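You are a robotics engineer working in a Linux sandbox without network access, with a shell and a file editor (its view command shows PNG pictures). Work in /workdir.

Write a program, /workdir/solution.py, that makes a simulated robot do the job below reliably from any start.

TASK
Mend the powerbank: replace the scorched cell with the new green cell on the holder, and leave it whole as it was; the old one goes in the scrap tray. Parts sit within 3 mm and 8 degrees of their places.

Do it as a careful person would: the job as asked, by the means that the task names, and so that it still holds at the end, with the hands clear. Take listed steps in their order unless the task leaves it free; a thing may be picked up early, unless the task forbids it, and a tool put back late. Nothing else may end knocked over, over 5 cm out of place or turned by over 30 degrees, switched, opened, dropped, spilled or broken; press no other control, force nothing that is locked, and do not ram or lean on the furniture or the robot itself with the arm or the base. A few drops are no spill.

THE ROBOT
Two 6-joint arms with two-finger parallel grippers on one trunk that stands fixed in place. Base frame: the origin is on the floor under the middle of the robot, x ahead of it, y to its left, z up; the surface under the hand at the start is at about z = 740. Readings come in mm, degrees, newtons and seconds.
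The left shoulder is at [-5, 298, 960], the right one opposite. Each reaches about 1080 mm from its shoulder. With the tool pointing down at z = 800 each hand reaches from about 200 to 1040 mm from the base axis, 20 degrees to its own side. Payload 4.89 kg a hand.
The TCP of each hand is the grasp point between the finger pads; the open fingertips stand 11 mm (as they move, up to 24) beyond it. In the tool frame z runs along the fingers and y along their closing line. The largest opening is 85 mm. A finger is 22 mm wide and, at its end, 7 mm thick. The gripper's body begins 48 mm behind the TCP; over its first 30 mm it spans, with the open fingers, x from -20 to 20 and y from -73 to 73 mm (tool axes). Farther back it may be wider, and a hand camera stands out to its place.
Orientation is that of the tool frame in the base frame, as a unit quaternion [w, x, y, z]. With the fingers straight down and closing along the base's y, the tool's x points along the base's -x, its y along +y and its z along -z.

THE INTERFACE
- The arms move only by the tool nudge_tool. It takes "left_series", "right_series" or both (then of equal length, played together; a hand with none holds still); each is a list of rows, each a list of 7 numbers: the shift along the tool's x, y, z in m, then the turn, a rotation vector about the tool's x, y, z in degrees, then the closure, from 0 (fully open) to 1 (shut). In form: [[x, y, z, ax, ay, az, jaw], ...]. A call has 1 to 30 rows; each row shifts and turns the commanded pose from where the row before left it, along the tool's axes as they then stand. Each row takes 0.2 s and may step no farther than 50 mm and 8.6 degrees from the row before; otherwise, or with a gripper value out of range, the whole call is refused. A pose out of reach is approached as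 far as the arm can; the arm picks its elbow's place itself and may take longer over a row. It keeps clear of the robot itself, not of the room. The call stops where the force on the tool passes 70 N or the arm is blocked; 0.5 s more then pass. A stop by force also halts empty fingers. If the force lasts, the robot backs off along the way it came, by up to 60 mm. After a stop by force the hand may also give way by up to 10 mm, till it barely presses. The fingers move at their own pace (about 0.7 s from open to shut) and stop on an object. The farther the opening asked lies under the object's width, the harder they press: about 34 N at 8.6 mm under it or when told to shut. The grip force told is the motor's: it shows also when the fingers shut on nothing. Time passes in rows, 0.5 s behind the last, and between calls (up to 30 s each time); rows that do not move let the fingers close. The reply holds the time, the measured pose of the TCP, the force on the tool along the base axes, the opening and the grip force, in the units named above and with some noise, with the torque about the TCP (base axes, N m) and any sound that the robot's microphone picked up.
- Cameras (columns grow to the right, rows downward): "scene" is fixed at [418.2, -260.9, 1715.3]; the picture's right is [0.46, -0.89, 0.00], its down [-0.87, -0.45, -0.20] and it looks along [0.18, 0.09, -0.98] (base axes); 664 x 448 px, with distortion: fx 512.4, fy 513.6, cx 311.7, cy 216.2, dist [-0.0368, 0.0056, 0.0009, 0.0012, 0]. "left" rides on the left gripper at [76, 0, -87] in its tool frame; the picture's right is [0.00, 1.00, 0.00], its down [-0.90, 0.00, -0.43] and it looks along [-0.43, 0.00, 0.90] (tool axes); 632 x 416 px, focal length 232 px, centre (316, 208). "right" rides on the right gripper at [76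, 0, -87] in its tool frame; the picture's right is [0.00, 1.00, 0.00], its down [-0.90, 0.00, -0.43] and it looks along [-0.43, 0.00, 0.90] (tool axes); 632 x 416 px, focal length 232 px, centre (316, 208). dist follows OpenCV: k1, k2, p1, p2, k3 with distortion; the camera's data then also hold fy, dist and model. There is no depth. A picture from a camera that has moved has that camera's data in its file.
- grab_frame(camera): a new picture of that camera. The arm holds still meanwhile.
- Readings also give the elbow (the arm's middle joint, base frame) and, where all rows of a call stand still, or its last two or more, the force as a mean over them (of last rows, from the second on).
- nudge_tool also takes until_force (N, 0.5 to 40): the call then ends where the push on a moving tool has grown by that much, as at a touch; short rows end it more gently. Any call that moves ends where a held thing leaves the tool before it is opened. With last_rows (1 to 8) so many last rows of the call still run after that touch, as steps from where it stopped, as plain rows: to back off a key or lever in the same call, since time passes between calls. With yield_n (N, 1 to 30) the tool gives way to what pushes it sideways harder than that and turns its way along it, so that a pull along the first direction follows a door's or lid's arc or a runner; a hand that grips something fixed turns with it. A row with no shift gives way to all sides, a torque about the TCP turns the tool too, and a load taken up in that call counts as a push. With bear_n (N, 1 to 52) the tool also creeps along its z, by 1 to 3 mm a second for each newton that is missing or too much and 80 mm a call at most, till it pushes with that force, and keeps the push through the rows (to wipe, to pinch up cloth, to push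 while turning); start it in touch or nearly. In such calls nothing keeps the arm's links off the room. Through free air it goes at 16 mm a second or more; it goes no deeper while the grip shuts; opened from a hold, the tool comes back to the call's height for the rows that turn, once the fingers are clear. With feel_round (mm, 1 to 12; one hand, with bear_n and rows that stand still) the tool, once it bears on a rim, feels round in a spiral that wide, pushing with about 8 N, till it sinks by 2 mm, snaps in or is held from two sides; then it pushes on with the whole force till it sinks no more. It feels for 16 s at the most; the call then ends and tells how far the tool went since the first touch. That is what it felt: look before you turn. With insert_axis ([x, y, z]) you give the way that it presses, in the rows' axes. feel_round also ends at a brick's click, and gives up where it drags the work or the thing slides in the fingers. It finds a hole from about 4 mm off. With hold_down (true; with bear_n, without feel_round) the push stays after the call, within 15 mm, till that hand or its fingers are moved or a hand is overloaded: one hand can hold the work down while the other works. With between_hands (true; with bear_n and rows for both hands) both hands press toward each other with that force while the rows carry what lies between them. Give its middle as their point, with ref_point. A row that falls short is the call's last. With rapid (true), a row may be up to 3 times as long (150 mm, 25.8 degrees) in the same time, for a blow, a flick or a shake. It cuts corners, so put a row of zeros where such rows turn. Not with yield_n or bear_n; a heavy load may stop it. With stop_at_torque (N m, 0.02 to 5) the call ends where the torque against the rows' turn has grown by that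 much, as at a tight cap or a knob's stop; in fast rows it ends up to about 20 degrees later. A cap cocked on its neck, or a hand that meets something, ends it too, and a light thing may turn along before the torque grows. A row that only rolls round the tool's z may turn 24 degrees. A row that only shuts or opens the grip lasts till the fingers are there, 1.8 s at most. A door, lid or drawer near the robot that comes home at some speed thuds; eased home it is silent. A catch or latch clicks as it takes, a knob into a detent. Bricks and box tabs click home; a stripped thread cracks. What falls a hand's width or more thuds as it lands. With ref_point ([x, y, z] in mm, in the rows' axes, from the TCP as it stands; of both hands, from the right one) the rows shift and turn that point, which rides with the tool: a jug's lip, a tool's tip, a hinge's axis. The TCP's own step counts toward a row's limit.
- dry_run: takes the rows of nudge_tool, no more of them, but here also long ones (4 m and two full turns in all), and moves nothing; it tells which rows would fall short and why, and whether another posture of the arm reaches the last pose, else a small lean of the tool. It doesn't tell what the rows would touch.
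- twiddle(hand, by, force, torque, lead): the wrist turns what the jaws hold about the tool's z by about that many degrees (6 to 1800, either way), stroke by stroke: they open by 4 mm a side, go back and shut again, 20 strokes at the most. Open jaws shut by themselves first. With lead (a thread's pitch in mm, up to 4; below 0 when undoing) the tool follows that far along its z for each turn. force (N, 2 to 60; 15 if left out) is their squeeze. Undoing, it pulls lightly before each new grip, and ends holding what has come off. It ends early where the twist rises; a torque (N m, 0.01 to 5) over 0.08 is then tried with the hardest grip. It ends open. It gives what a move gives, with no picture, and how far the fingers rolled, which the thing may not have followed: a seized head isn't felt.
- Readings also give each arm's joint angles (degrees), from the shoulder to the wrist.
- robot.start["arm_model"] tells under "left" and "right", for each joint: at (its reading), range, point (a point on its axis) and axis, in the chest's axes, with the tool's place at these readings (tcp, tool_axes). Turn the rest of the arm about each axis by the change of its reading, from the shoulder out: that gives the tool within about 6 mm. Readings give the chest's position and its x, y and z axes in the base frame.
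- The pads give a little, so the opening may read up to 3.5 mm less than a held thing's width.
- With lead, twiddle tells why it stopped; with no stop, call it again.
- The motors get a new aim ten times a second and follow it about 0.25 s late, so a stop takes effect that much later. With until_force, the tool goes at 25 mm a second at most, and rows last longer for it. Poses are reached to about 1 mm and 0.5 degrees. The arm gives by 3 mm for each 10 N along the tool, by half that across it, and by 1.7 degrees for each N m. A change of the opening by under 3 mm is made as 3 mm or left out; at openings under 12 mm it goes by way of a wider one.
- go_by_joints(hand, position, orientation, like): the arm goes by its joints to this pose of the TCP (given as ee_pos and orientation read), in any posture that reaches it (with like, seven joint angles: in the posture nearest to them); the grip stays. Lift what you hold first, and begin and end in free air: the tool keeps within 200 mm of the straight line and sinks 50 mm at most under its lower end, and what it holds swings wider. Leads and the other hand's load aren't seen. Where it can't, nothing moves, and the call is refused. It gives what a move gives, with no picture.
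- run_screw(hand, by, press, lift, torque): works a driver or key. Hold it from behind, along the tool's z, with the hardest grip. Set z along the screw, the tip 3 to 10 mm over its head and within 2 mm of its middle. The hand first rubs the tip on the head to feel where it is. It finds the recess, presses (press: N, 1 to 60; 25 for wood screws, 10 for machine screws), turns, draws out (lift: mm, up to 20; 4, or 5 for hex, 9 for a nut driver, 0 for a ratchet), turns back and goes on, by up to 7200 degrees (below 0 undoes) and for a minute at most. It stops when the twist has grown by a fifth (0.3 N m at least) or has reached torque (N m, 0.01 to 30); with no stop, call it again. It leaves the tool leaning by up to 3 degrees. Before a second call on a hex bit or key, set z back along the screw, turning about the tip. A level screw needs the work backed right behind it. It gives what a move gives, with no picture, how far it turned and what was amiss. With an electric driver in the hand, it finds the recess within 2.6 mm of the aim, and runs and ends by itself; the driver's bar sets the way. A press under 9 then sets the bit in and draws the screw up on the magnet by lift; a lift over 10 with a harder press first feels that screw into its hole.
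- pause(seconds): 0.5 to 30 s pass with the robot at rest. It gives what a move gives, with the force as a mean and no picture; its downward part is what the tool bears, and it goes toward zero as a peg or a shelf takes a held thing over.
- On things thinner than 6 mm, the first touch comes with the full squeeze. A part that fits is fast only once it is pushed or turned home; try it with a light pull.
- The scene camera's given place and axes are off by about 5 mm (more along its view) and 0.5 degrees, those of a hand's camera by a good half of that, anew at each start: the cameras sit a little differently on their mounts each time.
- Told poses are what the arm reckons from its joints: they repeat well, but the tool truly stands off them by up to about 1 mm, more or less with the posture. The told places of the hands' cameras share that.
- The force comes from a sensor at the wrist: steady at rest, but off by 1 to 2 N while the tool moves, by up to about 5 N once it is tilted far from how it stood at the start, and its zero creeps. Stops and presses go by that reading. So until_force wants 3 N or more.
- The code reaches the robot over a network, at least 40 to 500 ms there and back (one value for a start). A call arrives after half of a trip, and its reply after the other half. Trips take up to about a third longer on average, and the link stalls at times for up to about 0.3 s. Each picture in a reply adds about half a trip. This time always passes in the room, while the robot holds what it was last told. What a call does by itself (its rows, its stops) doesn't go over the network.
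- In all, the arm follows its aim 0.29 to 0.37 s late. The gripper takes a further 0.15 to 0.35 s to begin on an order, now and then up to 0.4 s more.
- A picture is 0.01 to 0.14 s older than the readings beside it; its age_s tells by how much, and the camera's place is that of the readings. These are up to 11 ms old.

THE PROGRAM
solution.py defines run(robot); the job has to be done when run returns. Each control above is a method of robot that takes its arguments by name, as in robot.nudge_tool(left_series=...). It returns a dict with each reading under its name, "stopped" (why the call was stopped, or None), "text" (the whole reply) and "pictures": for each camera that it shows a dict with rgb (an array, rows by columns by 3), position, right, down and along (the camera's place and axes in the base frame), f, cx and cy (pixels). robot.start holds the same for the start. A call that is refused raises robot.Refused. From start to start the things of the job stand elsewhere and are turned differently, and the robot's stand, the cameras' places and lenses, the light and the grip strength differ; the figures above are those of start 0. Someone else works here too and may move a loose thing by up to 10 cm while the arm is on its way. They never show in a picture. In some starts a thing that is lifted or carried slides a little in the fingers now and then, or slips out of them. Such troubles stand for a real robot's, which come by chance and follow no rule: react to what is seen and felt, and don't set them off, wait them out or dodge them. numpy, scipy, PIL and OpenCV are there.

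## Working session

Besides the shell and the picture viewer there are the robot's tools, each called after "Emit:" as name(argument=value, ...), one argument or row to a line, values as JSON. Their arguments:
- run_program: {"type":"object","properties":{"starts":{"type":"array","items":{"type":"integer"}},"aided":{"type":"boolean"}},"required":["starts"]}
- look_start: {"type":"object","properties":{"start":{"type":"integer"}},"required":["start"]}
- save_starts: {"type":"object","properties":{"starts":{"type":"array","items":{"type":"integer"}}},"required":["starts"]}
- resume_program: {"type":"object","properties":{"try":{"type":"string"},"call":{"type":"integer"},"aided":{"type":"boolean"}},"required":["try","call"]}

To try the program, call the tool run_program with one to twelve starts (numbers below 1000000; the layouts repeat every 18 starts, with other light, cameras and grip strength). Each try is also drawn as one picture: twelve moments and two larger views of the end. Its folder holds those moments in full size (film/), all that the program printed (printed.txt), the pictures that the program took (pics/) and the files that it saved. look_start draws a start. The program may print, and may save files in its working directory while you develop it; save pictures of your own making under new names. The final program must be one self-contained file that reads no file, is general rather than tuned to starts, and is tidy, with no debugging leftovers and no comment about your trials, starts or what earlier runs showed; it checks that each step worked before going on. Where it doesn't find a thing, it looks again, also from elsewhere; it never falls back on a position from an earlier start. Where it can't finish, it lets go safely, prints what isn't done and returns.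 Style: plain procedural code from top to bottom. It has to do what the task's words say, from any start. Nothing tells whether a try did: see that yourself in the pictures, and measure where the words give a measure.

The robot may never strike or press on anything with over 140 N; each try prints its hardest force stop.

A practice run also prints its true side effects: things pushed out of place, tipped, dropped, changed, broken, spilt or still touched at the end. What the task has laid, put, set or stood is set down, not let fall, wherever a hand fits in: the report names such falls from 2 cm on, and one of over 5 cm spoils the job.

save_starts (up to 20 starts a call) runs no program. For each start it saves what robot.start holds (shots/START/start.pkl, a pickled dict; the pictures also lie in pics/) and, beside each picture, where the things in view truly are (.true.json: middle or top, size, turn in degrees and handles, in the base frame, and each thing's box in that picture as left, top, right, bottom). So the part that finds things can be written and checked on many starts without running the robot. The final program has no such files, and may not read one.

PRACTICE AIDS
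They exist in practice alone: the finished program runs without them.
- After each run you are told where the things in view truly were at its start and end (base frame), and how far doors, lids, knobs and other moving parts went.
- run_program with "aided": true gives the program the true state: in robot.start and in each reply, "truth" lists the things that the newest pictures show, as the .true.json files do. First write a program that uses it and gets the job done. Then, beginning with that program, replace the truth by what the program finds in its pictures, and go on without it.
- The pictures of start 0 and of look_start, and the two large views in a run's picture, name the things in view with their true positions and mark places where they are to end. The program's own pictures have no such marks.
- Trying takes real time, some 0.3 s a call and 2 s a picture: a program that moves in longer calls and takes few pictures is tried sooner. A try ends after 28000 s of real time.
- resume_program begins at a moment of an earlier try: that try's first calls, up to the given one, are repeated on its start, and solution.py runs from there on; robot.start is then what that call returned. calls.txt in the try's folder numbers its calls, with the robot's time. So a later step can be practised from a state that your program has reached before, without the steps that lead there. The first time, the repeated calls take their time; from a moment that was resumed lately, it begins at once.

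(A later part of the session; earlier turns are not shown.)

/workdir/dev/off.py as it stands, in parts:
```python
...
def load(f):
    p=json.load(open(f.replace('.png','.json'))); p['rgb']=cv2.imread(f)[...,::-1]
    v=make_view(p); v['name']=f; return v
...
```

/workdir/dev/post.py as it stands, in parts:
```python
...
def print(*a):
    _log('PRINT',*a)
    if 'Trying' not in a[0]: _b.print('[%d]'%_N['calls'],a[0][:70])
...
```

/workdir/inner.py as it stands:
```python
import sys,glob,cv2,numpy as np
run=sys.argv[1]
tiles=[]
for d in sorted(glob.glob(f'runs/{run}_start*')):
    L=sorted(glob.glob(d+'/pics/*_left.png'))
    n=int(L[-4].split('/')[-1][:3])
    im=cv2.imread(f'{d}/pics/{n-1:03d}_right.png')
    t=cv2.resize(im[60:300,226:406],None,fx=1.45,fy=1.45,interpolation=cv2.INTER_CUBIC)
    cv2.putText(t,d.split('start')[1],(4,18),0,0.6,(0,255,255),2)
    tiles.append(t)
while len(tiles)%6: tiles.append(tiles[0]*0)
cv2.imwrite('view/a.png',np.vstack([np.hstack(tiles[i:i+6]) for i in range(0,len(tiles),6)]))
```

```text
truly, at the end (base frame, mm): powerbank middle [501.0, -126.0, 755.0], turned -74.0 degrees; powerbank lid middle [505.0, -142.0, 758.0], turned -74.0 degrees; scorched cell middle [692.0, -275.0, 753.0], turned -88.0 degrees; scrap tray top [697.0, -275.0, 743.0], turned -178.0 degrees; holder middle [507.0, -272.0, 747.0], turned -93.0 degrees; brown mailer right inner wall middle [515.0, 241.0, 741.0], turned to 0.0 degrees (shut 90.0, open 0.0); black charger box middle [505.0, 140.0, 753.0], turned -96.0 degrees; scrap tray middle [697.0, -275.0, 754.0], turned 2.0 degrees; brown mailer right wall top middle [515.0, 275.0, 741.0], turned to 0.0 degrees (shut 90.0, open 0.0); brown mailer right outer wall middle [515.0, 310.0, 741.0],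 turned to -0.0 degrees (shut 90.0, open 0.0); brown mailer right back ear middle [604.0, 319.0, 741.0], turned to -0.0 degrees (shut 90.0, open 0.0); orange cable box middle [625.0, 140.0, 749.0], turned -96.0 degrees; powerbank leaflet middle [921.0, -211.0, 873.0], turned -88.0 degrees
truly, parts that move: brown mailer right inner wall turns from 90 (shut) to 0 (open) degrees: 0 at the start, 0 to 0 on the way, 0 at the end; brown mailer right wall top turns from 90 (shut) to 0 (open) degrees: 0 at the start, 0 to 0 on the way, 0 at the end; brown mailer right back ear turns from 90 (shut) to 0 (open) degrees: -0 at the start, -0 to -0 on the way, -0 at the end; brown mailer right lid wing turns from 90 (shut) to 0 (open) degrees: 0 at the start, 0 to 0 on the way, 0 at the end; brown mailer right outer wall turns from 90 (shut) to 0 (open) degrees: -0 at the start, -0 to -0 on the way, -0 at the end; brown mailer back wall turns from 90 (shut) to 0 (open) degrees: -0 at the start, -0 to -0 on the way, -0 at the end; brown mailer lid turns from 90 (shut) to 0 (open) degrees: -0 at the start, -0 to -0 on the way, -0 at the end; brown mailer tuck flap turns from 90 (shut) to 0 (open) degrees: 0 at the start, 0 to 0 on the way, 0 at the end
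The powerbank is mended.

start 3619: the program ran to its end; ended at 393 s after 241 calls; force stops 0; side effects: none; picture: runs/035_start3619/film.png
truly, at the start (base frame, mm): powerbank middle [697.0, -29.0, 755.0], turned -77.0 degrees; green cell middle [630.0, -196.0, 749.0], turned 11.0 degrees; powerbank lid middle [700.0, -45.0, 758.0], turned -77.0 degrees; scrap tray top [807.0, -205.0, 743.0], turned 129.0 degrees; black charger box middle [655.0, 140.0, 753.0], turned -96.0 degrees; brown mailer right inner wall middle [665.0, 241.0, 741.0], turned to 0.0 degrees (shut 90.0, open 0.0); brown mailer right wall top middle [665.0, 275.0, 741.0], turned to 0.0 degrees (shut 90.0, open 0.0); brown mailer right front ear middle [576.0, 319.0, 741.0], turned to -0.0 degrees (shut 90.0, open 0.0); holder middle [638.0, -381.0, 747.0], turned -78.0 degrees; brown mailer right outer wall middle [665.0, 310.0, 741.0], turned to -0.0 degrees (shut 90.0, open 0.0); orange cable box middle [775.0, 140.0, 749.0], turned -96.0 degrees; brown mailer right back ear middle [754.0, 319.0, 741.0], turned to -0.0 degrees (shut 90.0, open 0.0); scrap tray middle [807.0, -205.0, 754.0], turned -51.0 degrees; brown mailer front wall middle [575.0, 440.0, 741.0], turned to 0.0 degrees (shut 90.0, open 0.0); brown mailer middle [665.0, 440.0, 741.0], turned -90.0 degrees; brown mailer right lid wing middle [845.0, 330.0, 741.0], turned to 0.0 degrees (shut 90.0, open 0.0)
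truly, at the end (base frame, mm): powerbank middle [697.0, -29.0, 755.0], turned -78.0 degrees; powerbank lid middle [700.0, -45.0, 758.0], turned -78.0 degrees; scorched cell middle [807.0, -205.0, 753.0], turned -51.0 degrees; scrap tray top [807.0, -205.0, 743.0], turned 129.0 degrees; scrap tray middle [807.0, -205.0, 754.0], turned -51.0 degrees; black charger box middle [655.0, 140.0, 753.0], turned -96.0 degrees; orange cable box middle [775.0, 140.0, 749.0], turned -96.0 degrees; brown mailer right inner wall middle [665.0, 241.0, 741.0], turned to 0.0 degrees (shut 90.0, open 0.0); holder middle [638.0, -381.0, 747.0], turned -78.0 degrees; powerbank leaflet middle [1063.0, -210.0, 873.0], turned -88.0 degrees; brown mailer right back ear middle [754.0, 319.0, 741.0], turned to -0.0 degrees (shut 90.0, open 0.0); brown mailer right lid wing middle [845.0, 330.0, 741.0], turned to 0.0 degrees (shut 90.0, open 0.0)
truly, parts that move: brown mailer right inner wall turns from 90 (shut) to 0 (open) degrees: 0 at the start, 0 to 0 on the way, 0 at the end; brown mailer right wall top turns from 90 (shut) to 0 (open) degrees: 0 at the start, 0 to 0 on the way, 0 at the end; brown mailer right front ear turns from 90 (shut) to 0 (open) degrees: -0 at the start, -0 to -0 on the way, -0 at the end; brown mailer right outer wall turns from 90 (shut) to 0 (open) degrees: -0 at the start, -0 to -0 on the way, -0 at the end; brown mailer right back ear turns from 90 (shut) to 0 (open) degrees: -0 at the start, -0 to -0 on the way, -0 at the end; brown mailer front wall turns from 90 (shut) to 0 (open) degrees: 0 at the start, 0 to 0 on the way, 0 at the end; brown mailer right lid wing turns from 90 (shut) to 0 (open) degrees: 0 at the start, 0 to 0 on the way, 0 at the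 end; brown mailer left front ear turns from 90 (shut) to 0 (open) degrees: -0 at the start, -0 to -0 on the way, -0 at the end
The powerbank is mended.

start 3620: the program ran to its end; ended at 280 s after 187 calls; force stops 0; side effects: none; picture: runs/035_start3620/film.png
truly, at the start (base frame, mm): powerbank middle [734.0, -213.0, 755.0], turned -75.0 degrees; green cell middle [652.0, -273.0, 749.0], turned 91.0 degrees; powerbank lid middle [738.0, -230.0, 758.0], turned -75.0 degrees; scrap tray top [732.0, -429.0, 743.0], turned 91.0 degrees; black charger box middle [605.0, 90.0, 753.0], turned -96.0 degrees; orange cable box middle [725.0, 90.0, 749.0], turned -96.0 degrees; brown mailer right inner wall middle [615.0, 191.0, 741.0], turned to 0.0 degrees (shut 90.0, open 0.0); brown mailer right wall top middle [615.0, 225.0, 741.0], turned to 0.0 degrees (shut 90.0, open 0.0); brown mailer right outer wall middle [615.0, 260.0, 741.0], turned to -0.0 degrees (shut 90.0, open 0.0); brown mailer right back ear middle [704.0, 269.0, 741.0], turned to -0.0 degrees (shut 90.0, open 0.0); brown mailer right front ear middle [526.0, 269.0, 741.0], turned to -0.0 degrees (shut 90.0, open 0.0); holder middle [551.0, -387.0, 747.0], turned -97.0 degrees; brown mailer right lid wing middle [795.0, 280.0, 741.0], turned to 0.0 degrees (shut 90.0, open 0.0); brown mailer middle [615.0, 390.0, 741.0], turned -90.0 degrees; brown mailer back wall middle [706.0, 390.0, 741.0], turned to -0.0 degrees (shut 90.0, open 0.0); brown mailer front wall middle [525.0, 390.0, 741.0], turned to 0.0 degrees (shut 90.0, open 0.0)
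truly, at the end (base frame, mm): powerbank middle [734.0, -214.0, 755.0], turned -75.0 degrees; powerbank lid middle [738.0, -231.0, 758.0], turned -75.0 degrees; scorched cell middle [732.0, -429.0, 753.0], turned -90.0 degrees; scrap tray top [732.0, -429.0, 743.0], turned 91.0 degrees; powerbank leaflet middle [932.0, -340.0, 873.0], turned -90.0 degrees; scrap tray middle [732.0, -429.0, 754.0], turned -89.0 degrees; holder middle [551.0, -387.0, 747.0], turned -97.0 degrees; brown mailer right inner wall middle [615.0, 191.0, 741.0], turned to 0.0 degrees (shut 90.0, open 0.0); black charger box middle [605.0, 90.0, 753.0], turned -96.0 degrees; orange cable box middle [725.0, 90.0, 749.0], turned -96.0 degrees; brown mailer right lid wing middle [795.0, 280.0, 741.0], turned to 0.0 degrees (shut 90.0, open 0.0); brown mailer lid middle [794.0, 390.0, 741.0], turned to -0.0 degrees (shut 90.0, open 0.0)
truly, parts that move: brown mailer right inner wall turns from 90 (shut) to 0 (open) degrees: 0 at the start, 0 to 0 on the way, 0 at the end; brown mailer right wall top turns from 90 (shut) to 0 (open) degrees: 0 at the start, 0 to 0 on the way, 0 at the end; brown mailer right outer wall turns from 90 (shut) to 0 (open) degrees: -0 at the start, -0 to -0 on the way, -0 at the end; brown mailer right back ear turns from 90 (shut) to 0 (open) degrees: -0 at the start, -0 to -0 on the way, -0 at the end; brown mailer right front ear turns from 90 (shut) to 0 (open) degrees: -0 at the start, -0 to -0 on the way, -0 at the end; brown mailer right lid wing turns from 90 (shut) to 0 (open) degrees: 0 at the start, 0 to 0 on the way, 0 at the end; brown mailer back wall turns from 90 (shut) to 0 (open) degrees: -0 at the start, -0 to -0 on the way, -0 at the end; brown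 mailer front wall turns from 90 (shut) to 0 (open) degrees: 0 at the start, 0 to 0 on the way, 0 at the end
The powerbank is mended.

start 3621: the program ran to its end; ended at 278 s after 187 calls; force stops 0; side effects: none; picture: runs/035_start3621/film.png
truly, at the start (base frame, mm): powerbank middle [608.0, -210.0, 755.0], turned -91.0 degrees; green cell middle [509.0, -304.0, 749.0], turned -107.0 degrees; powerbank lid middle [608.0, -227.0, 758.0], turned -91.0 degrees; scrap tray top [679.0, -388.0, 743.0], turned 86.0 degrees; orange cable box middle [675.0, 40.0, 749.0], turned -96.0 degrees; black charger box middle [555.0, 40.0, 753.0], turned -96.0 degrees; brown mailer right inner wall middle [565.0, 141.0, 741.0], turned to 0.0 degrees (shut 90.0, open 0.0); brown mailer right wall top middle [565.0, 175.0, 741.0], turned to 0.0 degrees (shut 90.0, open 0.0); brown mailer right back ear middle [654.0, 219.0, 741.0], turned to -0.0 degrees (shut 90.0, open 0.0); brown mailer right outer wall middle [565.0, 210.0, 741.0], turned to -0.0 degrees (shut 90.0, open 0.0); brown mailer right lid wing middle [745.0, 230.0, 741.0], turned to 0.0 degrees (shut 90.0, open 0.0); brown mailer right front ear middle [476.0, 219.0, 741.0], turned to -0.0 degrees (shut 90.0, open 0.0); holder middle [501.0, -424.0, 747.0], turned -118.0 degrees; scrap tray middle [679.0, -388.0, 754.0], turned -94.0 degrees; brown mailer back wall middle [656.0, 340.0, 741.0], turned to -0.0 degrees (shut 90.0, open 0.0); brown mailer middle [565.0, 340.0, 741.0], turned -90.0 degrees
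truly, at the end (base frame, mm): powerbank middle [609.0, -210.0, 755.0], turned -91.0 degrees; powerbank lid middle [609.0, -227.0, 758.0], turned -91.0 degrees; scorched cell middle [680.0, -388.0, 753.0], turned -93.0 degrees; scrap tray top [679.0, -388.0, 743.0], turned 86.0 degrees; scrap tray middle [679.0, -388.0, 754.0], turned -94.0 degrees; holder middle [501.0, -424.0, 747.0], turned -118.0 degrees; black charger box middle [555.0, 40.0, 753.0], turned -96.0 degrees; powerbank leaflet middle [942.0, -288.0, 873.0], turned -96.0 degrees; orange cable box middle [675.0, 40.0, 749.0], turned -96.0 degrees
truly, parts that move: brown mailer right inner wall turns from 90 (shut) to 0 (open) degrees: 0 at the start, 0 to 0 on the way, 0 at the end; brown mailer right wall top turns from 90 (shut) to 0 (open) degrees: 0 at the start, 0 to 0 on the way, 0 at the end; brown mailer right back ear turns from 90 (shut) to 0 (open) degrees: -0 at the start, -0 to -0 on the way, -0 at the end; brown mailer right outer wall turns from 90 (shut) to 0 (open) degrees: -0 at the start, -0 to -0 on the way, -0 at the end; brown mailer right lid wing turns from 90 (shut) to 0 (open) degrees: 0 at the start, 0 to 0 on the way, 0 at the end; brown mailer right front ear turns from 90 (shut) to 0 (open) degrees: -0 at the start, -0 to -0 on the way, -0 at the end; brown mailer back wall turns from 90 (shut) to 0 (open) degrees: -0 at the start, -0 to -0 on the way, -0 at the end; brown mailer front wall turns from 90 (shut) to 0 (open) degrees: 0 at the start, 0 to 0 on the way, 0 at the end
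The powerbank is mended.

start 3622: the program ran to its end; ended at 374 s after 241 calls; force stops 0; side effects: none; picture: runs/035_start3622/film.png
truly, at the start (base frame, mm): powerbank middle [788.0, -145.0, 755.0], turned -128.0 degrees; green cell middle [626.0, -451.0, 749.0], turned -79.0 degrees; powerbank lid middle [777.0, -158.0, 758.0], turned -128.0 degrees; scrap tray top [808.0, -380.0, 743.0], turned 104.0 degrees; black charger box middle [655.0, 140.0, 753.0], turned -96.0 degrees; holder middle [611.0, -277.0, 747.0], turned -85.0 degrees; brown mailer right inner wall middle [665.0, 241.0, 741.0], turned to 0.0 degrees (shut 90.0, open 0.0); brown mailer right wall top middle [665.0, 275.0, 741.0], turned to 0.0 degrees (shut 90.0, open 0.0); orange cable box middle [775.0, 140.0, 749.0], turned -96.0 degrees; brown mailer right front ear middle [576.0, 319.0, 741.0], turned to -0.0 degrees (shut 90.0, open 0.0); brown mailer right outer wall middle [665.0, 310.0, 741.0], turned to -0.0 degrees (shut 90.0, open 0.0); brown mailer right back ear middle [754.0, 319.0, 741.0], turned to -0.0 degrees (shut 90.0, open 0.0)
truly, at the end (base frame, mm): powerbank middle [788.0, -145.0, 755.0], turned -128.0 degrees; powerbank lid middle [777.0, -158.0, 758.0], turned -128.0 degrees; scorched cell middle [809.0, -381.0, 753.0], turned -121.0 degrees; scrap tray top [808.0, -380.0, 743.0], turned 104.0 degrees; scrap tray middle [808.0, -380.0, 754.0], turned -76.0 degrees; holder middle [611.0, -277.0, 747.0], turned -85.0 degrees; powerbank leaflet middle [1050.0, -259.0, 873.0], turned -97.0 degrees; black charger box middle [655.0, 140.0, 753.0], turned -96.0 degrees; orange cable box middle [775.0, 140.0, 749.0], turned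 -96.0 degrees
truly, parts that move: brown mailer right inner wall turns from 90 (shut) to 0 (open) degrees: 0 at the start, 0 to 0 on the way, 0 at the end; brown mailer right wall top turns from 90 (shut) to 0 (open) degrees: 0 at the start, 0 to 0 on the way, 0 at the end; brown mailer right front ear turns from 90 (shut) to 0 (open) degrees: -0 at the start, -0 to -0 on the way, -0 at the end; brown mailer right outer wall turns from 90 (shut) to 0 (open) degrees: -0 at the start, -0 to -0 on the way, -0 at the end; brown mailer right back ear turns from 90 (shut) to 0 (open) degrees: -0 at the start, -0 to -0 on the way, -0 at the end; brown mailer front wall turns from 90 (shut) to 0 (open) degrees: 0 at the start, 0 to 0 on the way, 0 at the end; brown mailer left front ear turns from 90 (shut) to 0 (open) degrees: -0 at the start, -0 to -0 on the way, -0 at the end; brown mailer back wall turns from 90 (shut) to 0 (open) degrees: -0 at the start, -0 to -0 on the way, -0 at the end
The powerbank is mended.

start 3623: the program ran to its end; ended at 303 s after 187 calls; force stops 0; side effects: none; picture: runs/035_start3623/film.png
truly, at the start (base frame, mm): powerbank middle [536.0, -156.0, 755.0], turned -76.0 degrees; green cell middle [455.0, -339.0, 749.0], turned -91.0 degrees; powerbank lid middle [540.0, -172.0, 758.0], turned -76.0 degrees; scrap tray top [716.0, -111.0, 743.0], turned -43.0 degrees; black charger box middle [555.0, 140.0, 753.0], turned -96.0 degrees; orange cable box middle [675.0, 140.0, 749.0], turned -96.0 degrees; holder middle [641.0, -371.0, 747.0], turned -60.0 degrees; scrap tray middle [716.0, -111.0, 754.0], turned 137.0 degrees; brown mailer right inner wall middle [565.0, 241.0, 741.0], turned to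 0.0 degrees (shut 90.0, open 0.0); brown mailer right wall top middle [565.0, 275.0, 741.0], turned to 0.0 degrees (shut 90.0, open 0.0); brown mailer right outer wall middle [565.0, 310.0, 741.0], turned to -0.0 degrees (shut 90.0, open 0.0)
truly, at the end (base frame, mm): powerbank middle [536.0, -155.0, 755.0], turned -76.0 degrees; powerbank lid middle [540.0, -172.0, 758.0], turned -76.0 degrees; scorched cell middle [718.0, -112.0, 753.0], turned -88.0 degrees; scrap tray top [716.0, -111.0, 743.0], turned -43.0 degrees; scrap tray middle [716.0, -111.0, 754.0], turned 137.0 degrees; holder middle [641.0, -371.0, 747.0], turned -60.0 degrees; black charger box middle [555.0, 140.0, 753.0], turned -96.0 degrees; orange cable box middle [675.0, 140.0, 749.0], turned -96.0 degrees; powerbank leaflet middle [959.0, -138.0, 873.0], turned -88.0 degrees
truly, parts that move: brown mailer right inner wall turns from 90 (shut) to 0 (open) degrees: 0 at the start, 0 to 0 on the way, 0 at the end; brown mailer right wall top turns from 90 (shut) to 0 (open) degrees: 0 at the start, 0 to 0 on the way, 0 at the end; brown mailer right outer wall turns from 90 (shut) to 0 (open) degrees: -0 at the start, -0 to -0 on the way, -0 at the end; brown mailer right front ear turns from 90 (shut) to 0 (open) degrees: -0 at the start, -0 to -0 on the way, -0 at the end; brown mailer right back ear turns from 90 (shut) to 0 (open) degrees: -0 at the start, -0 to -0 on the way, -0 at the end; brown mailer front wall turns from 90 (shut) to 0 (open) degrees: 0 at the start, 0 to 0 on the way, 0 at the end; brown mailer back wall turns from 90 (shut) to 0 (open) degrees: -0 at the start, -0 to -0 on the way, -0 at the end; brown mailer right lid wing turns from 90 (shut) to 0 (open)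 degrees: 0 at the start, 0 to 0 on the way, 0 at the end
The powerbank is mended.
```

```bash
cd /workdir && python3 inner.py 035; for d in runs/035_*; do echo "$d: $(cat $d/printed.txt | tr '\n' '|')"; done; cp solution.py bak/solution_d.py
```

```text
runs/035_start3612: The powerbank is mended.|
runs/035_start3613: The powerbank is mended.|
runs/035_start3614: The powerbank is mended.|
runs/035_start3615: The powerbank is mended.|
runs/035_start3616: The powerbank is mended.|
runs/035_start3617: The powerbank is mended.|
runs/035_start3618: The powerbank is mended.|
runs/035_start3619: The powerbank is mended.|
runs/035_start3620: The powerbank is mended.|
runs/035_start3621: The powerbank is mended.|
runs/035_start3622: The powerbank is mended.|
runs/035_start3623: The powerbank is mended.|
```

View /workdir/view/a.png

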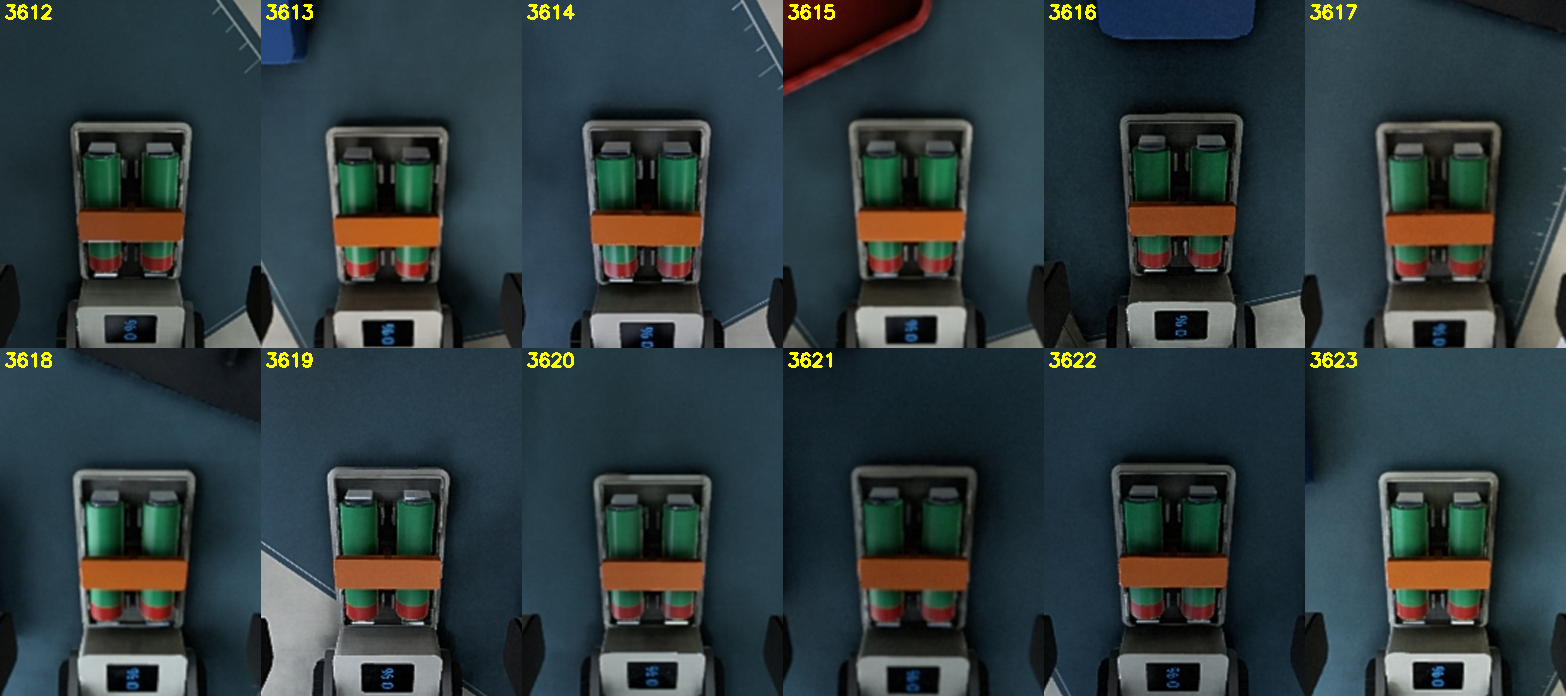

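View /workdir/runs/035_start3612/film.png

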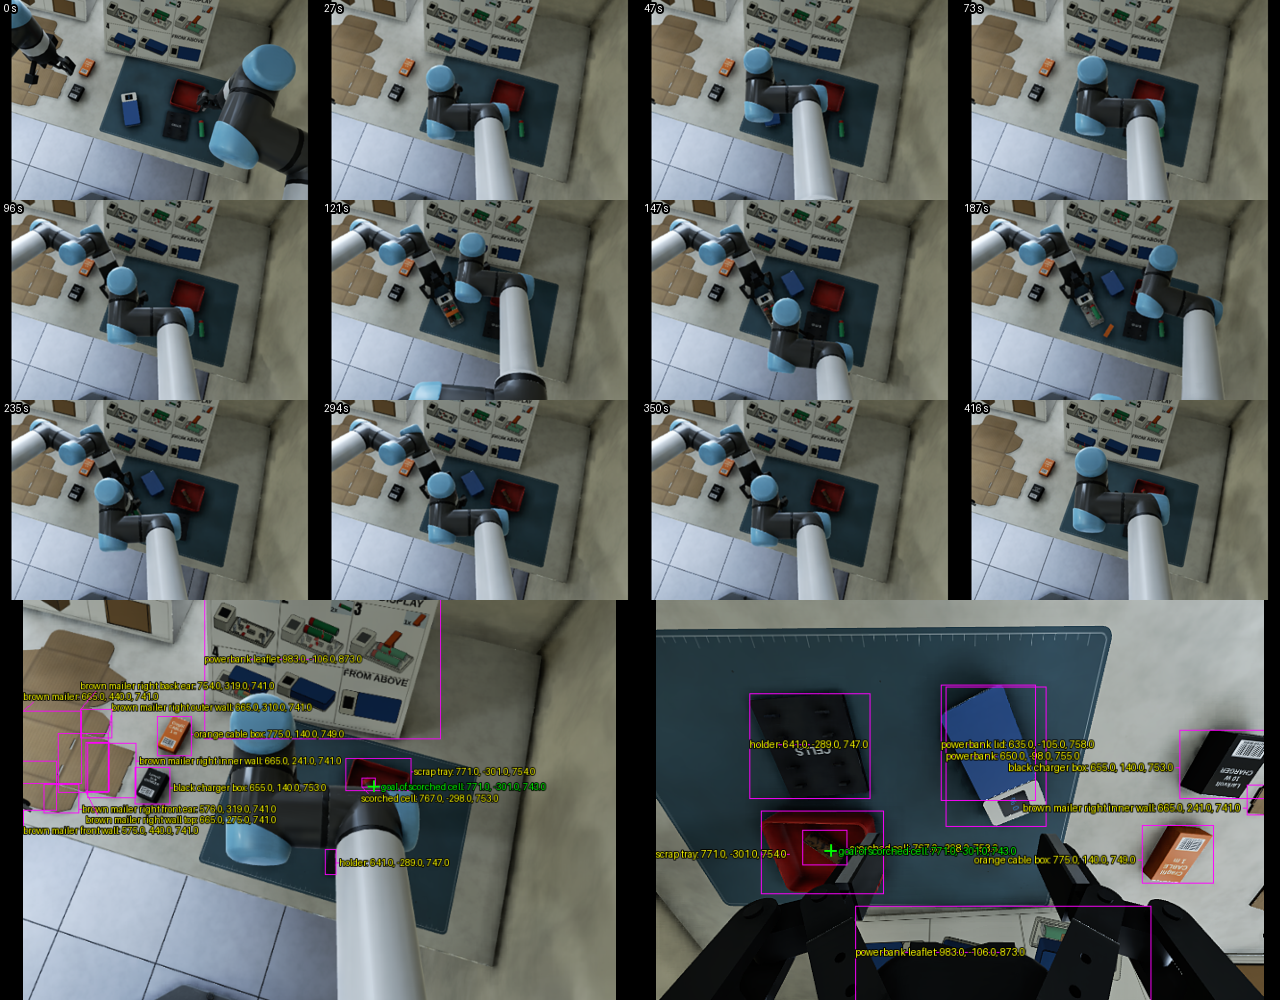

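```bash
cd /workdir && sed -n 1,60p solution.py && grep -n -i -E "start [0-9]|trial|earlier|run [0-9]|debug|TODO|tuned|practice" solution.py; grep -n -i "holder" solution.py; ls runs/035_start3612/pics | tail -8; sed -n '/^def run/,$p' solution.py
```

```text
"""Mend the powerbank.

The left hand holds the bank by its display block. The right hand takes off the lid and
the cell clamp, lays the scorched cell in the scrap tray, puts the new cell in with its
red end to the display, and presses the clamp and the lid home again.

Lengths are in mm and angles in degrees. A pose is a 4 x 4 matrix. The bank's own x runs
from the display to the far end of the lid; a cell's x runs away from its red end.
"""
from itertools import product

import cv2
import numpy as np
from scipy import ndimage
from scipy.spatial.transform import Rotation

TABLE = 740.0
ATTEMPTS = 10

state = {}


class Trouble(Exception):
    """A step did not work out."""


# ---------------------------------------------------------------- poses

def pose(x=0.0, y=0.0, z=0.0, yaw=0.0, pitch=0.0, roll=0.0):
    result = np.eye(4)
    result[:3, :3] = Rotation.from_euler("ZYX", [yaw, pitch, roll], degrees=True).as_matrix()
    result[:3, 3] = x, y, z
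    return result


def inverse(frame):
    return np.linalg.inv(frame)


def apply(frame, points):
    return np.asarray(points, float) @ frame[:3, :3].T + frame[:3, 3]


def wrap(angle):
    return (angle + 180.0) % 360.0 - 180.0


def yaw_of(frame):
    return np.degrees(np.arctan2(frame[1, 0], frame[0, 0]))


def heading_of(frame):
    """A frame's yaw, judged by its y, which holds however far it is pitched."""
    return yaw_of(frame @ pose(yaw=-90)) - 90


def lean_of(frame):
    """The angle between a frame's z and the vertical."""
    return np.degrees(np.arccos(np.clip(frame[2, 2], -1, 1)))

245_right.json
245_right.png
248_right.json
248_right.png
261_right.json
261_right.png
263_right.json
263_right.png
def run(robot):
    chest = np.array(robot.start["chest position"])
    hands = ("left", "right")
    state.clear()
    state.update({"robot": robot, "reply": robot.start, "load": None, "holding": False, "lid on": True,
                  "side": 0, "places": {}, "failed": [], "blocked": [], "aims": {},
                  "jaw": dict.fromkeys(hands, 0.0), "mount": dict.fromkeys(hands, np.eye(4)),
                  "shoulder": {hand: chest + robot.start["arm_model"][hand]["point"][0] for hand in hands}})
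    steps = [("find the mat", find_mat),
             ("find the powerbank", calibrate),
             ("take off the lid", take_off, "lid"),
             ("take out the clamp", take_off, "clamp"),
             ("find the scorched cell", find_scorched_side),
             ("lay the scorched cell in the scrap tray", scrap_old_cell),
             ("put in the new cell", put_in, "new cell"),
             ("check the other cell", put_in, "good cell"),
             ("press the clamp home", put_in, "clamp"),
             ("press the lid home", put_in, "lid"),
             ("leave the powerbank where it lay", put_bank_back)]
    try:
        while steps:
            persist(*steps[0][1:])
            steps.pop(0)
        print("The powerbank is mended.")
    except Trouble as trouble:
        print(f"Stopped: {trouble}. Not done: {'; '.join(step[0] for step in steps)}.")
    try:
        let_go_safely()
    except Trouble as trouble:
        print(f"The hands could not be taken clear: {trouble}.")
```

```bash
cd /workdir && cat > ends.py <<'E'
import glob,cv2,numpy as np,sys
tiles=[]
for d in sorted(glob.glob(f'runs/{sys.argv[1]}_*')):
    f=sorted(glob.glob(d+'/pics/*_right.png'))[-1]
    im=cv2.imread(f); im=cv2.resize(im,(421,277),interpolation=cv2.INTER_AREA)
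    cv2.putText(im,d[-4:],(3,18),0,0.6,(0,255,255),2); tiles.append(im)
while len(tiles)%4: tiles.append(np.zeros_like(tiles[0]))
cv2.imwrite('view/b.png',np.vstack([np.hstack(tiles[i:i+4]) for i in range(0,len(tiles),4)]))
E
python3 ends.py 035
```

```text
(no output)
```

View /workdir/view/b.png

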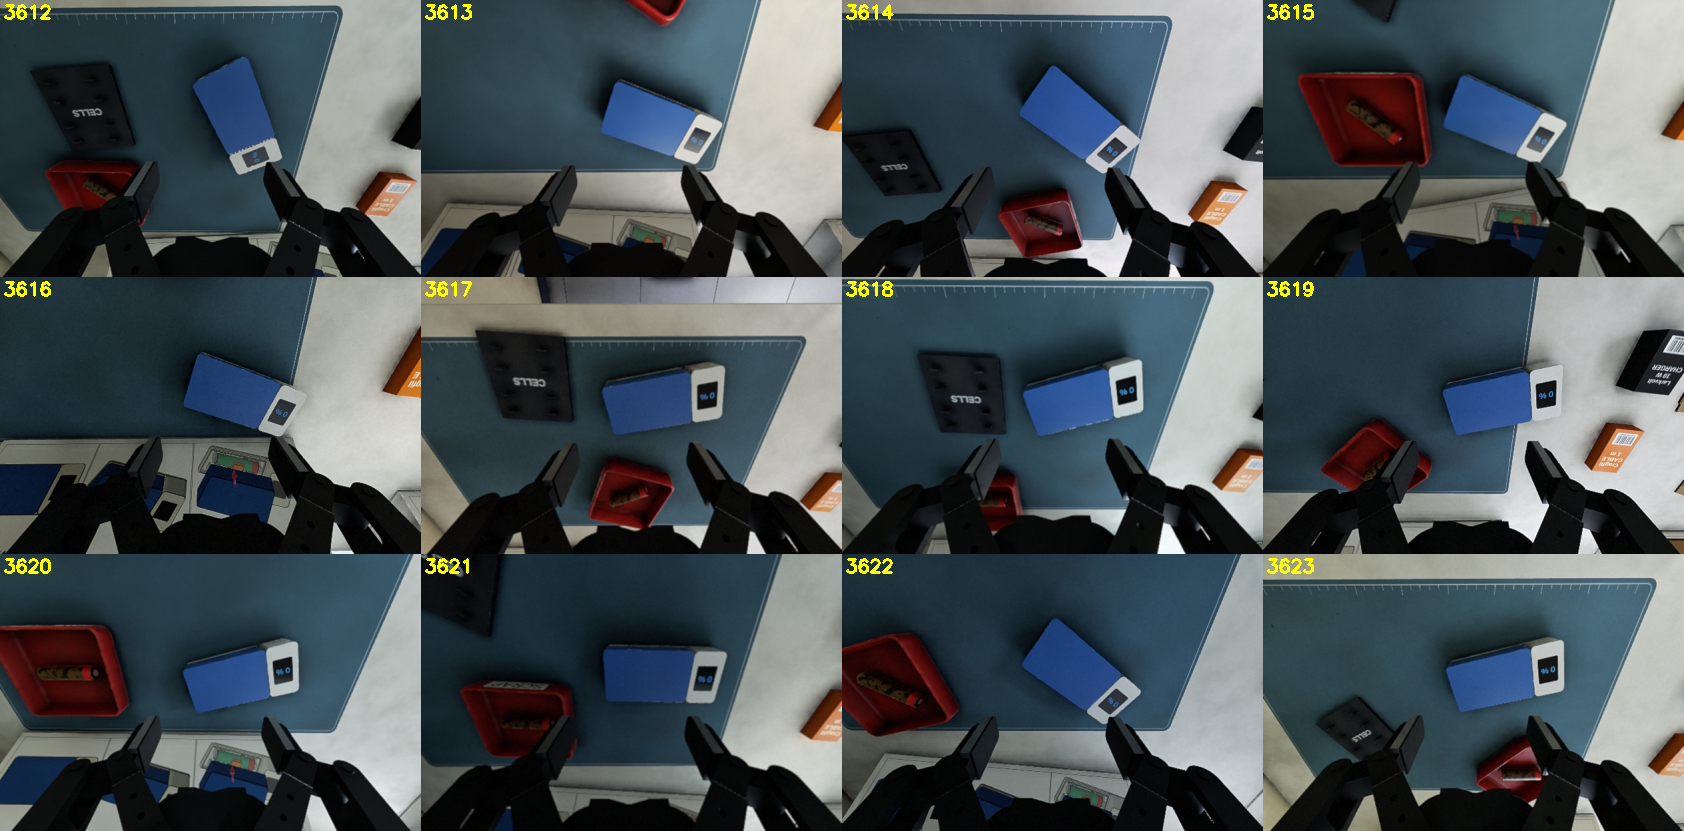

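```bash
cd /workdir && cat src/40_look.py
```

```text
# ---------------------------------------------------------------- looking

FLAT = [8, 8, 0.01, 10, 0.01, 0.01]
CREEP = [1, 1, 0.01, 1, 0.01, 0.01]
MOUNT = [3, 3, 6, 0.4, 0.4, 0.4]
SURE = {"bank": 0.7, "open bank": 0.55, "lid": 0.7, "clamp": 0.6, "tray": 0.6,
        "new cell": 0.55, "good cell": 0.55, "old cell": 0.45}


def look(hand):
    view = make_view(state["robot"].grab_frame(camera=hand)["pictures"][hand])
    view["camera"] = view["told"] @ state["mount"][hand]
    return view


def mat_in(views):
    """The corners of as much of the mat as some pictures show, or None."""
    seen = opened(np.any([on_grid(view, view["masks"][MAT]) for view in views], axis=0), 3)
    patches, count = ndimage.label(opened(closed(seen, 5), 9))
    areas = ndimage.sum(patches > 0, patches, range(1, count + 1)) * GRID_STEP ** 2
    if not count or areas.max() < 15000:
        return None
    return np.percentile(GRID[patches == np.argmax(areas) + 1], [0.3, 99.7], axis=0)


def survey_pose(side=0.0):
    low, high = state["mat"]
    return pose(low[0] + 165, (low[1] + high[1]) / 2 + side, TABLE + 310, 180) @ DOWN


def survey():
    """Take a picture of the whole mat."""
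    travel(survey_pose())
    state["survey"] = look("right")


def find_mat():
    state["mat"] = mat_in([make_view(state["robot"].start["pictures"][hand]) for hand in ("left", "right")])
    park_left()
    for y in (-250, -450, -50):
        if state["mat"] is None:
            move("right", pose(560, y, TABLE + 340, 180) @ DOWN)
            state["mat"] = mat_in([look("right")])
    for _ in range(3):
        before = state["mat"]
        if before is None:
            raise Trouble("the mat is nowhere to be seen")
        survey()
        state["mat"] = mat_in([state["survey"]])
        if state["mat"] is not None and np.abs(state["mat"] - before).max() < 40:
            return
    raise Trouble("the mat cannot be made out")


def close_poses(point):
    """Pairs of poses for the right hand from which its camera sees a place from close by."""
    headings = [180, 225, 135, 270, 90]
    if state["holding"] and np.linalg.norm(point - state["bank"][:3, 3]) < 100:
        headings.insert(0, yaw_of(state["bank"]))
    upright = [pose(y=left) for left in (0, 30, 60, -40)]
    leaning = [pose(pitch=-lean * back, roll=-lean * left) for lean in (15, 30, 45)
               for back, left in ((0, 1), (1, 0), (0.7, 0.7), (0.7, -0.7))]
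    height = max(105, headroom())
    for stances in (upright, leaning):
        pairs = [[pose(*point[:2], TABLE) @ stance @ pose(z=height, yaw=heading) @ pose(back, side) @ DOWN
                  for side in (-35, 35)] for heading, stance, back in product(headings, stances, (-15, 15, 45))]
        pairs = [pair for pair in pairs
                 if all(usable("right", goal) and abs(apply(inverse(goal), point)[0]) < 50 for goal in pair)]
        if pairs:
            return [[at_height(goal, max(height_of(goal), height - 20)) for goal in pair] for pair in pairs]
    return []


def close_views(point):
    """Two pictures of a place from close by, or none if the hand cannot get there."""
    views = []
    for goal in max(close_poses(point), key=lambda pair: all(hands_apart(goal, 85) for goal in pair), default=[]):
        travel_open(goal)
        views.append(look("right"))
    return views


def remember_bank(bank):
    """Note where the bank is, and with it the parts in it."""
    places, before = state["places"], state.get("bank", bank)
    for name in places:
        if distance(places[name], before) < 40:
            places[name] = bank @ inverse(before) @ places[name]
    state["bank"] = places["bank"] = places["open bank"] = bank
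    return bank


def lid_way_up(views, place, before):
    """The lid's outline is the same upside down: tell its hollow side by the shade inside the rim."""
    eyes = [(inverse(place) @ view["camera"])[:3, 3] for view in views]
    slant, view = max(zip([eye[2] / np.linalg.norm(eye) for eye in eyes], views), key=lambda pair: abs(pair[0]))
    edge = SHAPES["lid"]["points"]
    edge = edge[None, edge[:, 2] == np.copysign(12, slant)]
    rim, inside = (project(view, apply(place, edge * [1 - inset / 47, 1 - inset / 30, 1])) for inset in (1.5, 7))
    blue, shades = view["masks"][BLUE], view["rgb"][..., 2] + 1
    seen = (sample(blue, rim) > 0.5) & (sample(blue, inside) > 0.5)
    if abs(slant) < 0.15 or seen.sum() < 20:
        turned = before[:3, 2] @ place[:3, 2] < 0
    else:
        hollow = np.median(sample(shades, inside)[seen] / sample(shades, rim)[seen]) < 0.78
        turned = hollow == (slant > 0)
    return place @ DOWN if turned else place


def remember(name, place):
    """Note where a thing is. The lid and the clamp look the same both ways round: keep their way."""
    if name in BANKS:
        return remember_bank(on_table(place))
    before = state["places"].get(name, place)
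    if name == "lid":
        place = lid_way_up(state["close"], place, before)
    length = {"lid": 0, "clamp": 1}.get(name)
    if length is not None and before[:3, length] @ place[:3, length] < 0:
        place = place @ pose(yaw=180)
    state["places"][name] = place
    return place


def locate(name):
    """Find a thing: where it was last seen, or else anywhere on the table."""
    others = [place for other, place in state["places"].items() if other != name and other in CELLS]
    others = others if name in CELLS else []
    rough = state["places"].get(name)
    if rough is None:
        rough = search([state["survey"]], name, others)[0]
    for side in (0, -110, 110, None):
        for _ in range(2 if rough is not None else 0):
            state["close"] = close_views(rough[:3, 3])
            place, score = search(state["close"], name, others)
            if score < 0.3:
                break
            if score > SURE[name] and np.linalg.norm((place - rough)[:2, 3]) < 45:
                return remember(name, place)
            rough = place
        if side is not None:
            travel(survey_pose(side))
            rough = search([look("right")], name, others)[0]
    raise Trouble(f"the {name} is nowhere to be seen")


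def still_there(name, place):
    """Check with a new picture that a thing has not been moved since it was found; give its pose."""
    view = look("right")
    now = refine([view], name, place, FLAT, reaches=(8, 6, 4, 3, 2))
    if distance(now, place) > 7 or likeness(view, name, now) < SURE[name] - 0.2:
        raise Trouble(f"the {name} is no longer where it was")
    return now


def calibrate():
    """Find how the right camera truly sits on its hand, from the bank seen from several sides."""
    bank = locate("bank")
    x, y, _ = bank[:3, 3]
    inward = 130 if y < state["mat"][:, 1].mean() else -130
    views = []
    for heading, height, side in ((110, 60, 0), (180, 55, 0), (250, 60, 0), (180, 270, inward)):
        goals = [pose(x - back, y + side, TABLE + height, heading) @ DOWN for back in range(0, 120, 15)]
        travel(max(goals, key=lambda goal: usable("right", goal)))
        views.append(look("right"))
    seen = [inverse(view["told"]) @ bank for view in views]
    found = adjust(views, SHAPES["bank"],
                   lambda v: [inverse(pose(*v[:6])) @ s @ pose(v[6], v[7], 0, v[8]) for s in seen],
                   MOUNT + [8, 8, 5], (16, 10, 6, 4, 3, 2, 2))
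    bank = bank @ pose(found[6], found[7], 0, found[8])
    for view in views:
        view["camera"] = view["told"] @ pose(*found[:6])
        if likeness(view, "bank", bank) < SURE["bank"] or distance(refine([view], "bank", bank, FLAT), bank) > 1.2:
            raise Trouble("the pictures of the bank do not agree")
    state["mount"]["right"] = pose(*found[:6])
    state["survey"]["camera"] = state["survey"]["told"] @ state["mount"]["right"]
    state["mat"] = mat_in([state["survey"]])
    remember_bank(bank)


def in_hand():
    """Measure, with the cameras of both hands, how the load sits in the right hand's fingers."""
    load = state["load"]
    name, held = load["name"], tool("right") @ load["pose"]
    views = [look("right"), look("left")]
    guesses = [held @ pose(x, 0, z, pitch=pitch) for x in (0, -8, 8) for z in (0, -6) for pitch in (0, -15, 15)]
    places = [refine(views, name, guess, [6, 1, 6, 1.5, 10, 1.5], reaches=(12, 8, 5, 3, 2, 2)) for guess in guesses]
    scores = np.array([mean_likeness(views, name, place) for place in places])
    place = places[0 if scores[0] > scores.max() - 0.04 else np.argmax(scores)]
    load["pose"] = inverse(tool("right")) @ place
    if name in CELLS:
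        load["pose"] = load["pose"] @ pose(roll=turn_between(place, held)[0])
    return load["pose"]
```

```bash
cd /workdir && python3 - <<'E'
import glob,json
seen={}
for f in sorted(glob.glob('shots/*/pics/*.true.json')):
    s=int(f.split('/')[1]); t=json.load(open(f))
    items=t if isinstance(t,list) else t.get('things',t)
    for it in (items if isinstance(items,list) else [dict(v,name=k) for k,v in items.items()]):
        if 'green cell' in str(it.get('name')): seen[s%18]=it.get('middle')
print(sorted(seen.items()))
E
```

```text
[(0, None), (1, None), (2, None), (3, None), (4, None), (5, None), (6, None), (7, None), (8, None), (9, None), (10, None), (11, None), (12, None), (13, None), (14, None), (15, None), (16, None), (17, None)]
```

```bash
cd /workdir && python3 - <<'E'
import glob,json
seen={}
for f in sorted(glob.glob('shots/*/pics/*.true.json')):
    s=int(f.split('/')[1]); t=json.load(open(f))
    items=t if isinstance(t,list) else t.get('things',t)
    for it in (items if isinstance(items,list) else [dict(v,name=k) for k,v in items.items()]):
        if 'green cell' in str(it.get('name')): seen[s%18]=it
print(seen[0])
print([(k,[v for kk,v in it.items() if 'middle' in kk]) for k,it in sorted(seen.items())])
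E
sed -n '/^def search/,/^def /p' src/20_vision.py; grep -n "^def " src/20_vision.py
```

```text
{'name': 'green cell', 'centre': [661.0, -405.0, 749.0], 'size': [65.0, 18.0, 18.0], 'yaw': 96.0, 'tilt': 0, 'foot_top_z': [740.0, 758.0], 'box': [370, 139, 397, 161]}
[(0, []), (1, []), (2, []), (3, []), (4, []), (5, []), (6, []), (7, []), (8, []), (9, []), (10, []), (11, []), (12, []), (13, []), (14, []), (15, []), (16, []), (17, [])]
def search(views, name, others=()):
    """The likeliest pose of a thing in some pictures, and its likeness. It is none of the other cells.

    A part may lie flat on the table or, where two pictures show that clearly, on another thing.
    """
    def fit(guesses, spread, doubt):
        for guess in guesses:
            place = refine(views, name, guess, spread, reaches=(14, 14, 10, 10, 6, 4, 3, 2))
            score = mean_likeness(views, name, place) - doubt - 0.002 * off_mat(place[:3, 3])
            if score > best["score"] and not any(within_cell(place, other) for other in others):
                best.update(place=place, score=score)

    best = {"place": None, "score": -1.0}
    last_seen = [state["places"][name]] if name in state["places"] and name not in SEATED else []
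    if views:
        fit(candidates(views, name, [0]) + last_seen, [10, 10, 1, 15, 0.3, 0.3], 0.0)
    if len(views) > 1 and name in SEATED and best["place"] is not None:
        loose = [10, 10, 8, 15, 15, 15]
        fit(candidates(views, name, [3, 12, 21, 30]), loose, 0.05)
        tilts = [pose(roll=roll) for roll in (-45, -22, 22, 45)] + [pose(pitch=pitch) for pitch in (-25, 25)]
        fit([best["place"] @ tilt for tilt in tilts], loose, 0.05)
        raised = refine(views, name, best["place"], [10, 10, 8, 15, 0.3, 0.3], reaches=(6, 4, 3, 2))
        if height_of(raised) > height_of(best["place"]) + 2.5:
            best["place"] = raised
    return best["place"], best["score"]
8:def hue_saturation_value(rgb):
12:def closed(mask, size):
17:def opened(mask, size):
21:def hull_mask(size, places):
26:def together_with(mask, extra):
33:def colour_masks(rgb):
64:def make_view(picture):
74:def pixels(view, points):
79:def project(view, points):
83:def point_under(view, pixel, height):
90:def sample(image, places):
95:def facing(model, relative):
100:def draw(view, model, relative):
111:def silhouette(view, name, place):
115:def outline(view, model, relative):
132:def match_edges(view, model, relative, reach):
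157:def adjust(views, model, relatives, spread, reaches):
185:def refine(views, name, guess, spread, reaches=(10, 6, 4, 3, 2)):
197:def likeness(view, name, place):
213:def mean_likeness(views, name, place):
217:def candidates(views, name, lifts):
242:def within_cell(place, cell):
247:def search(views, name, others=()):
```

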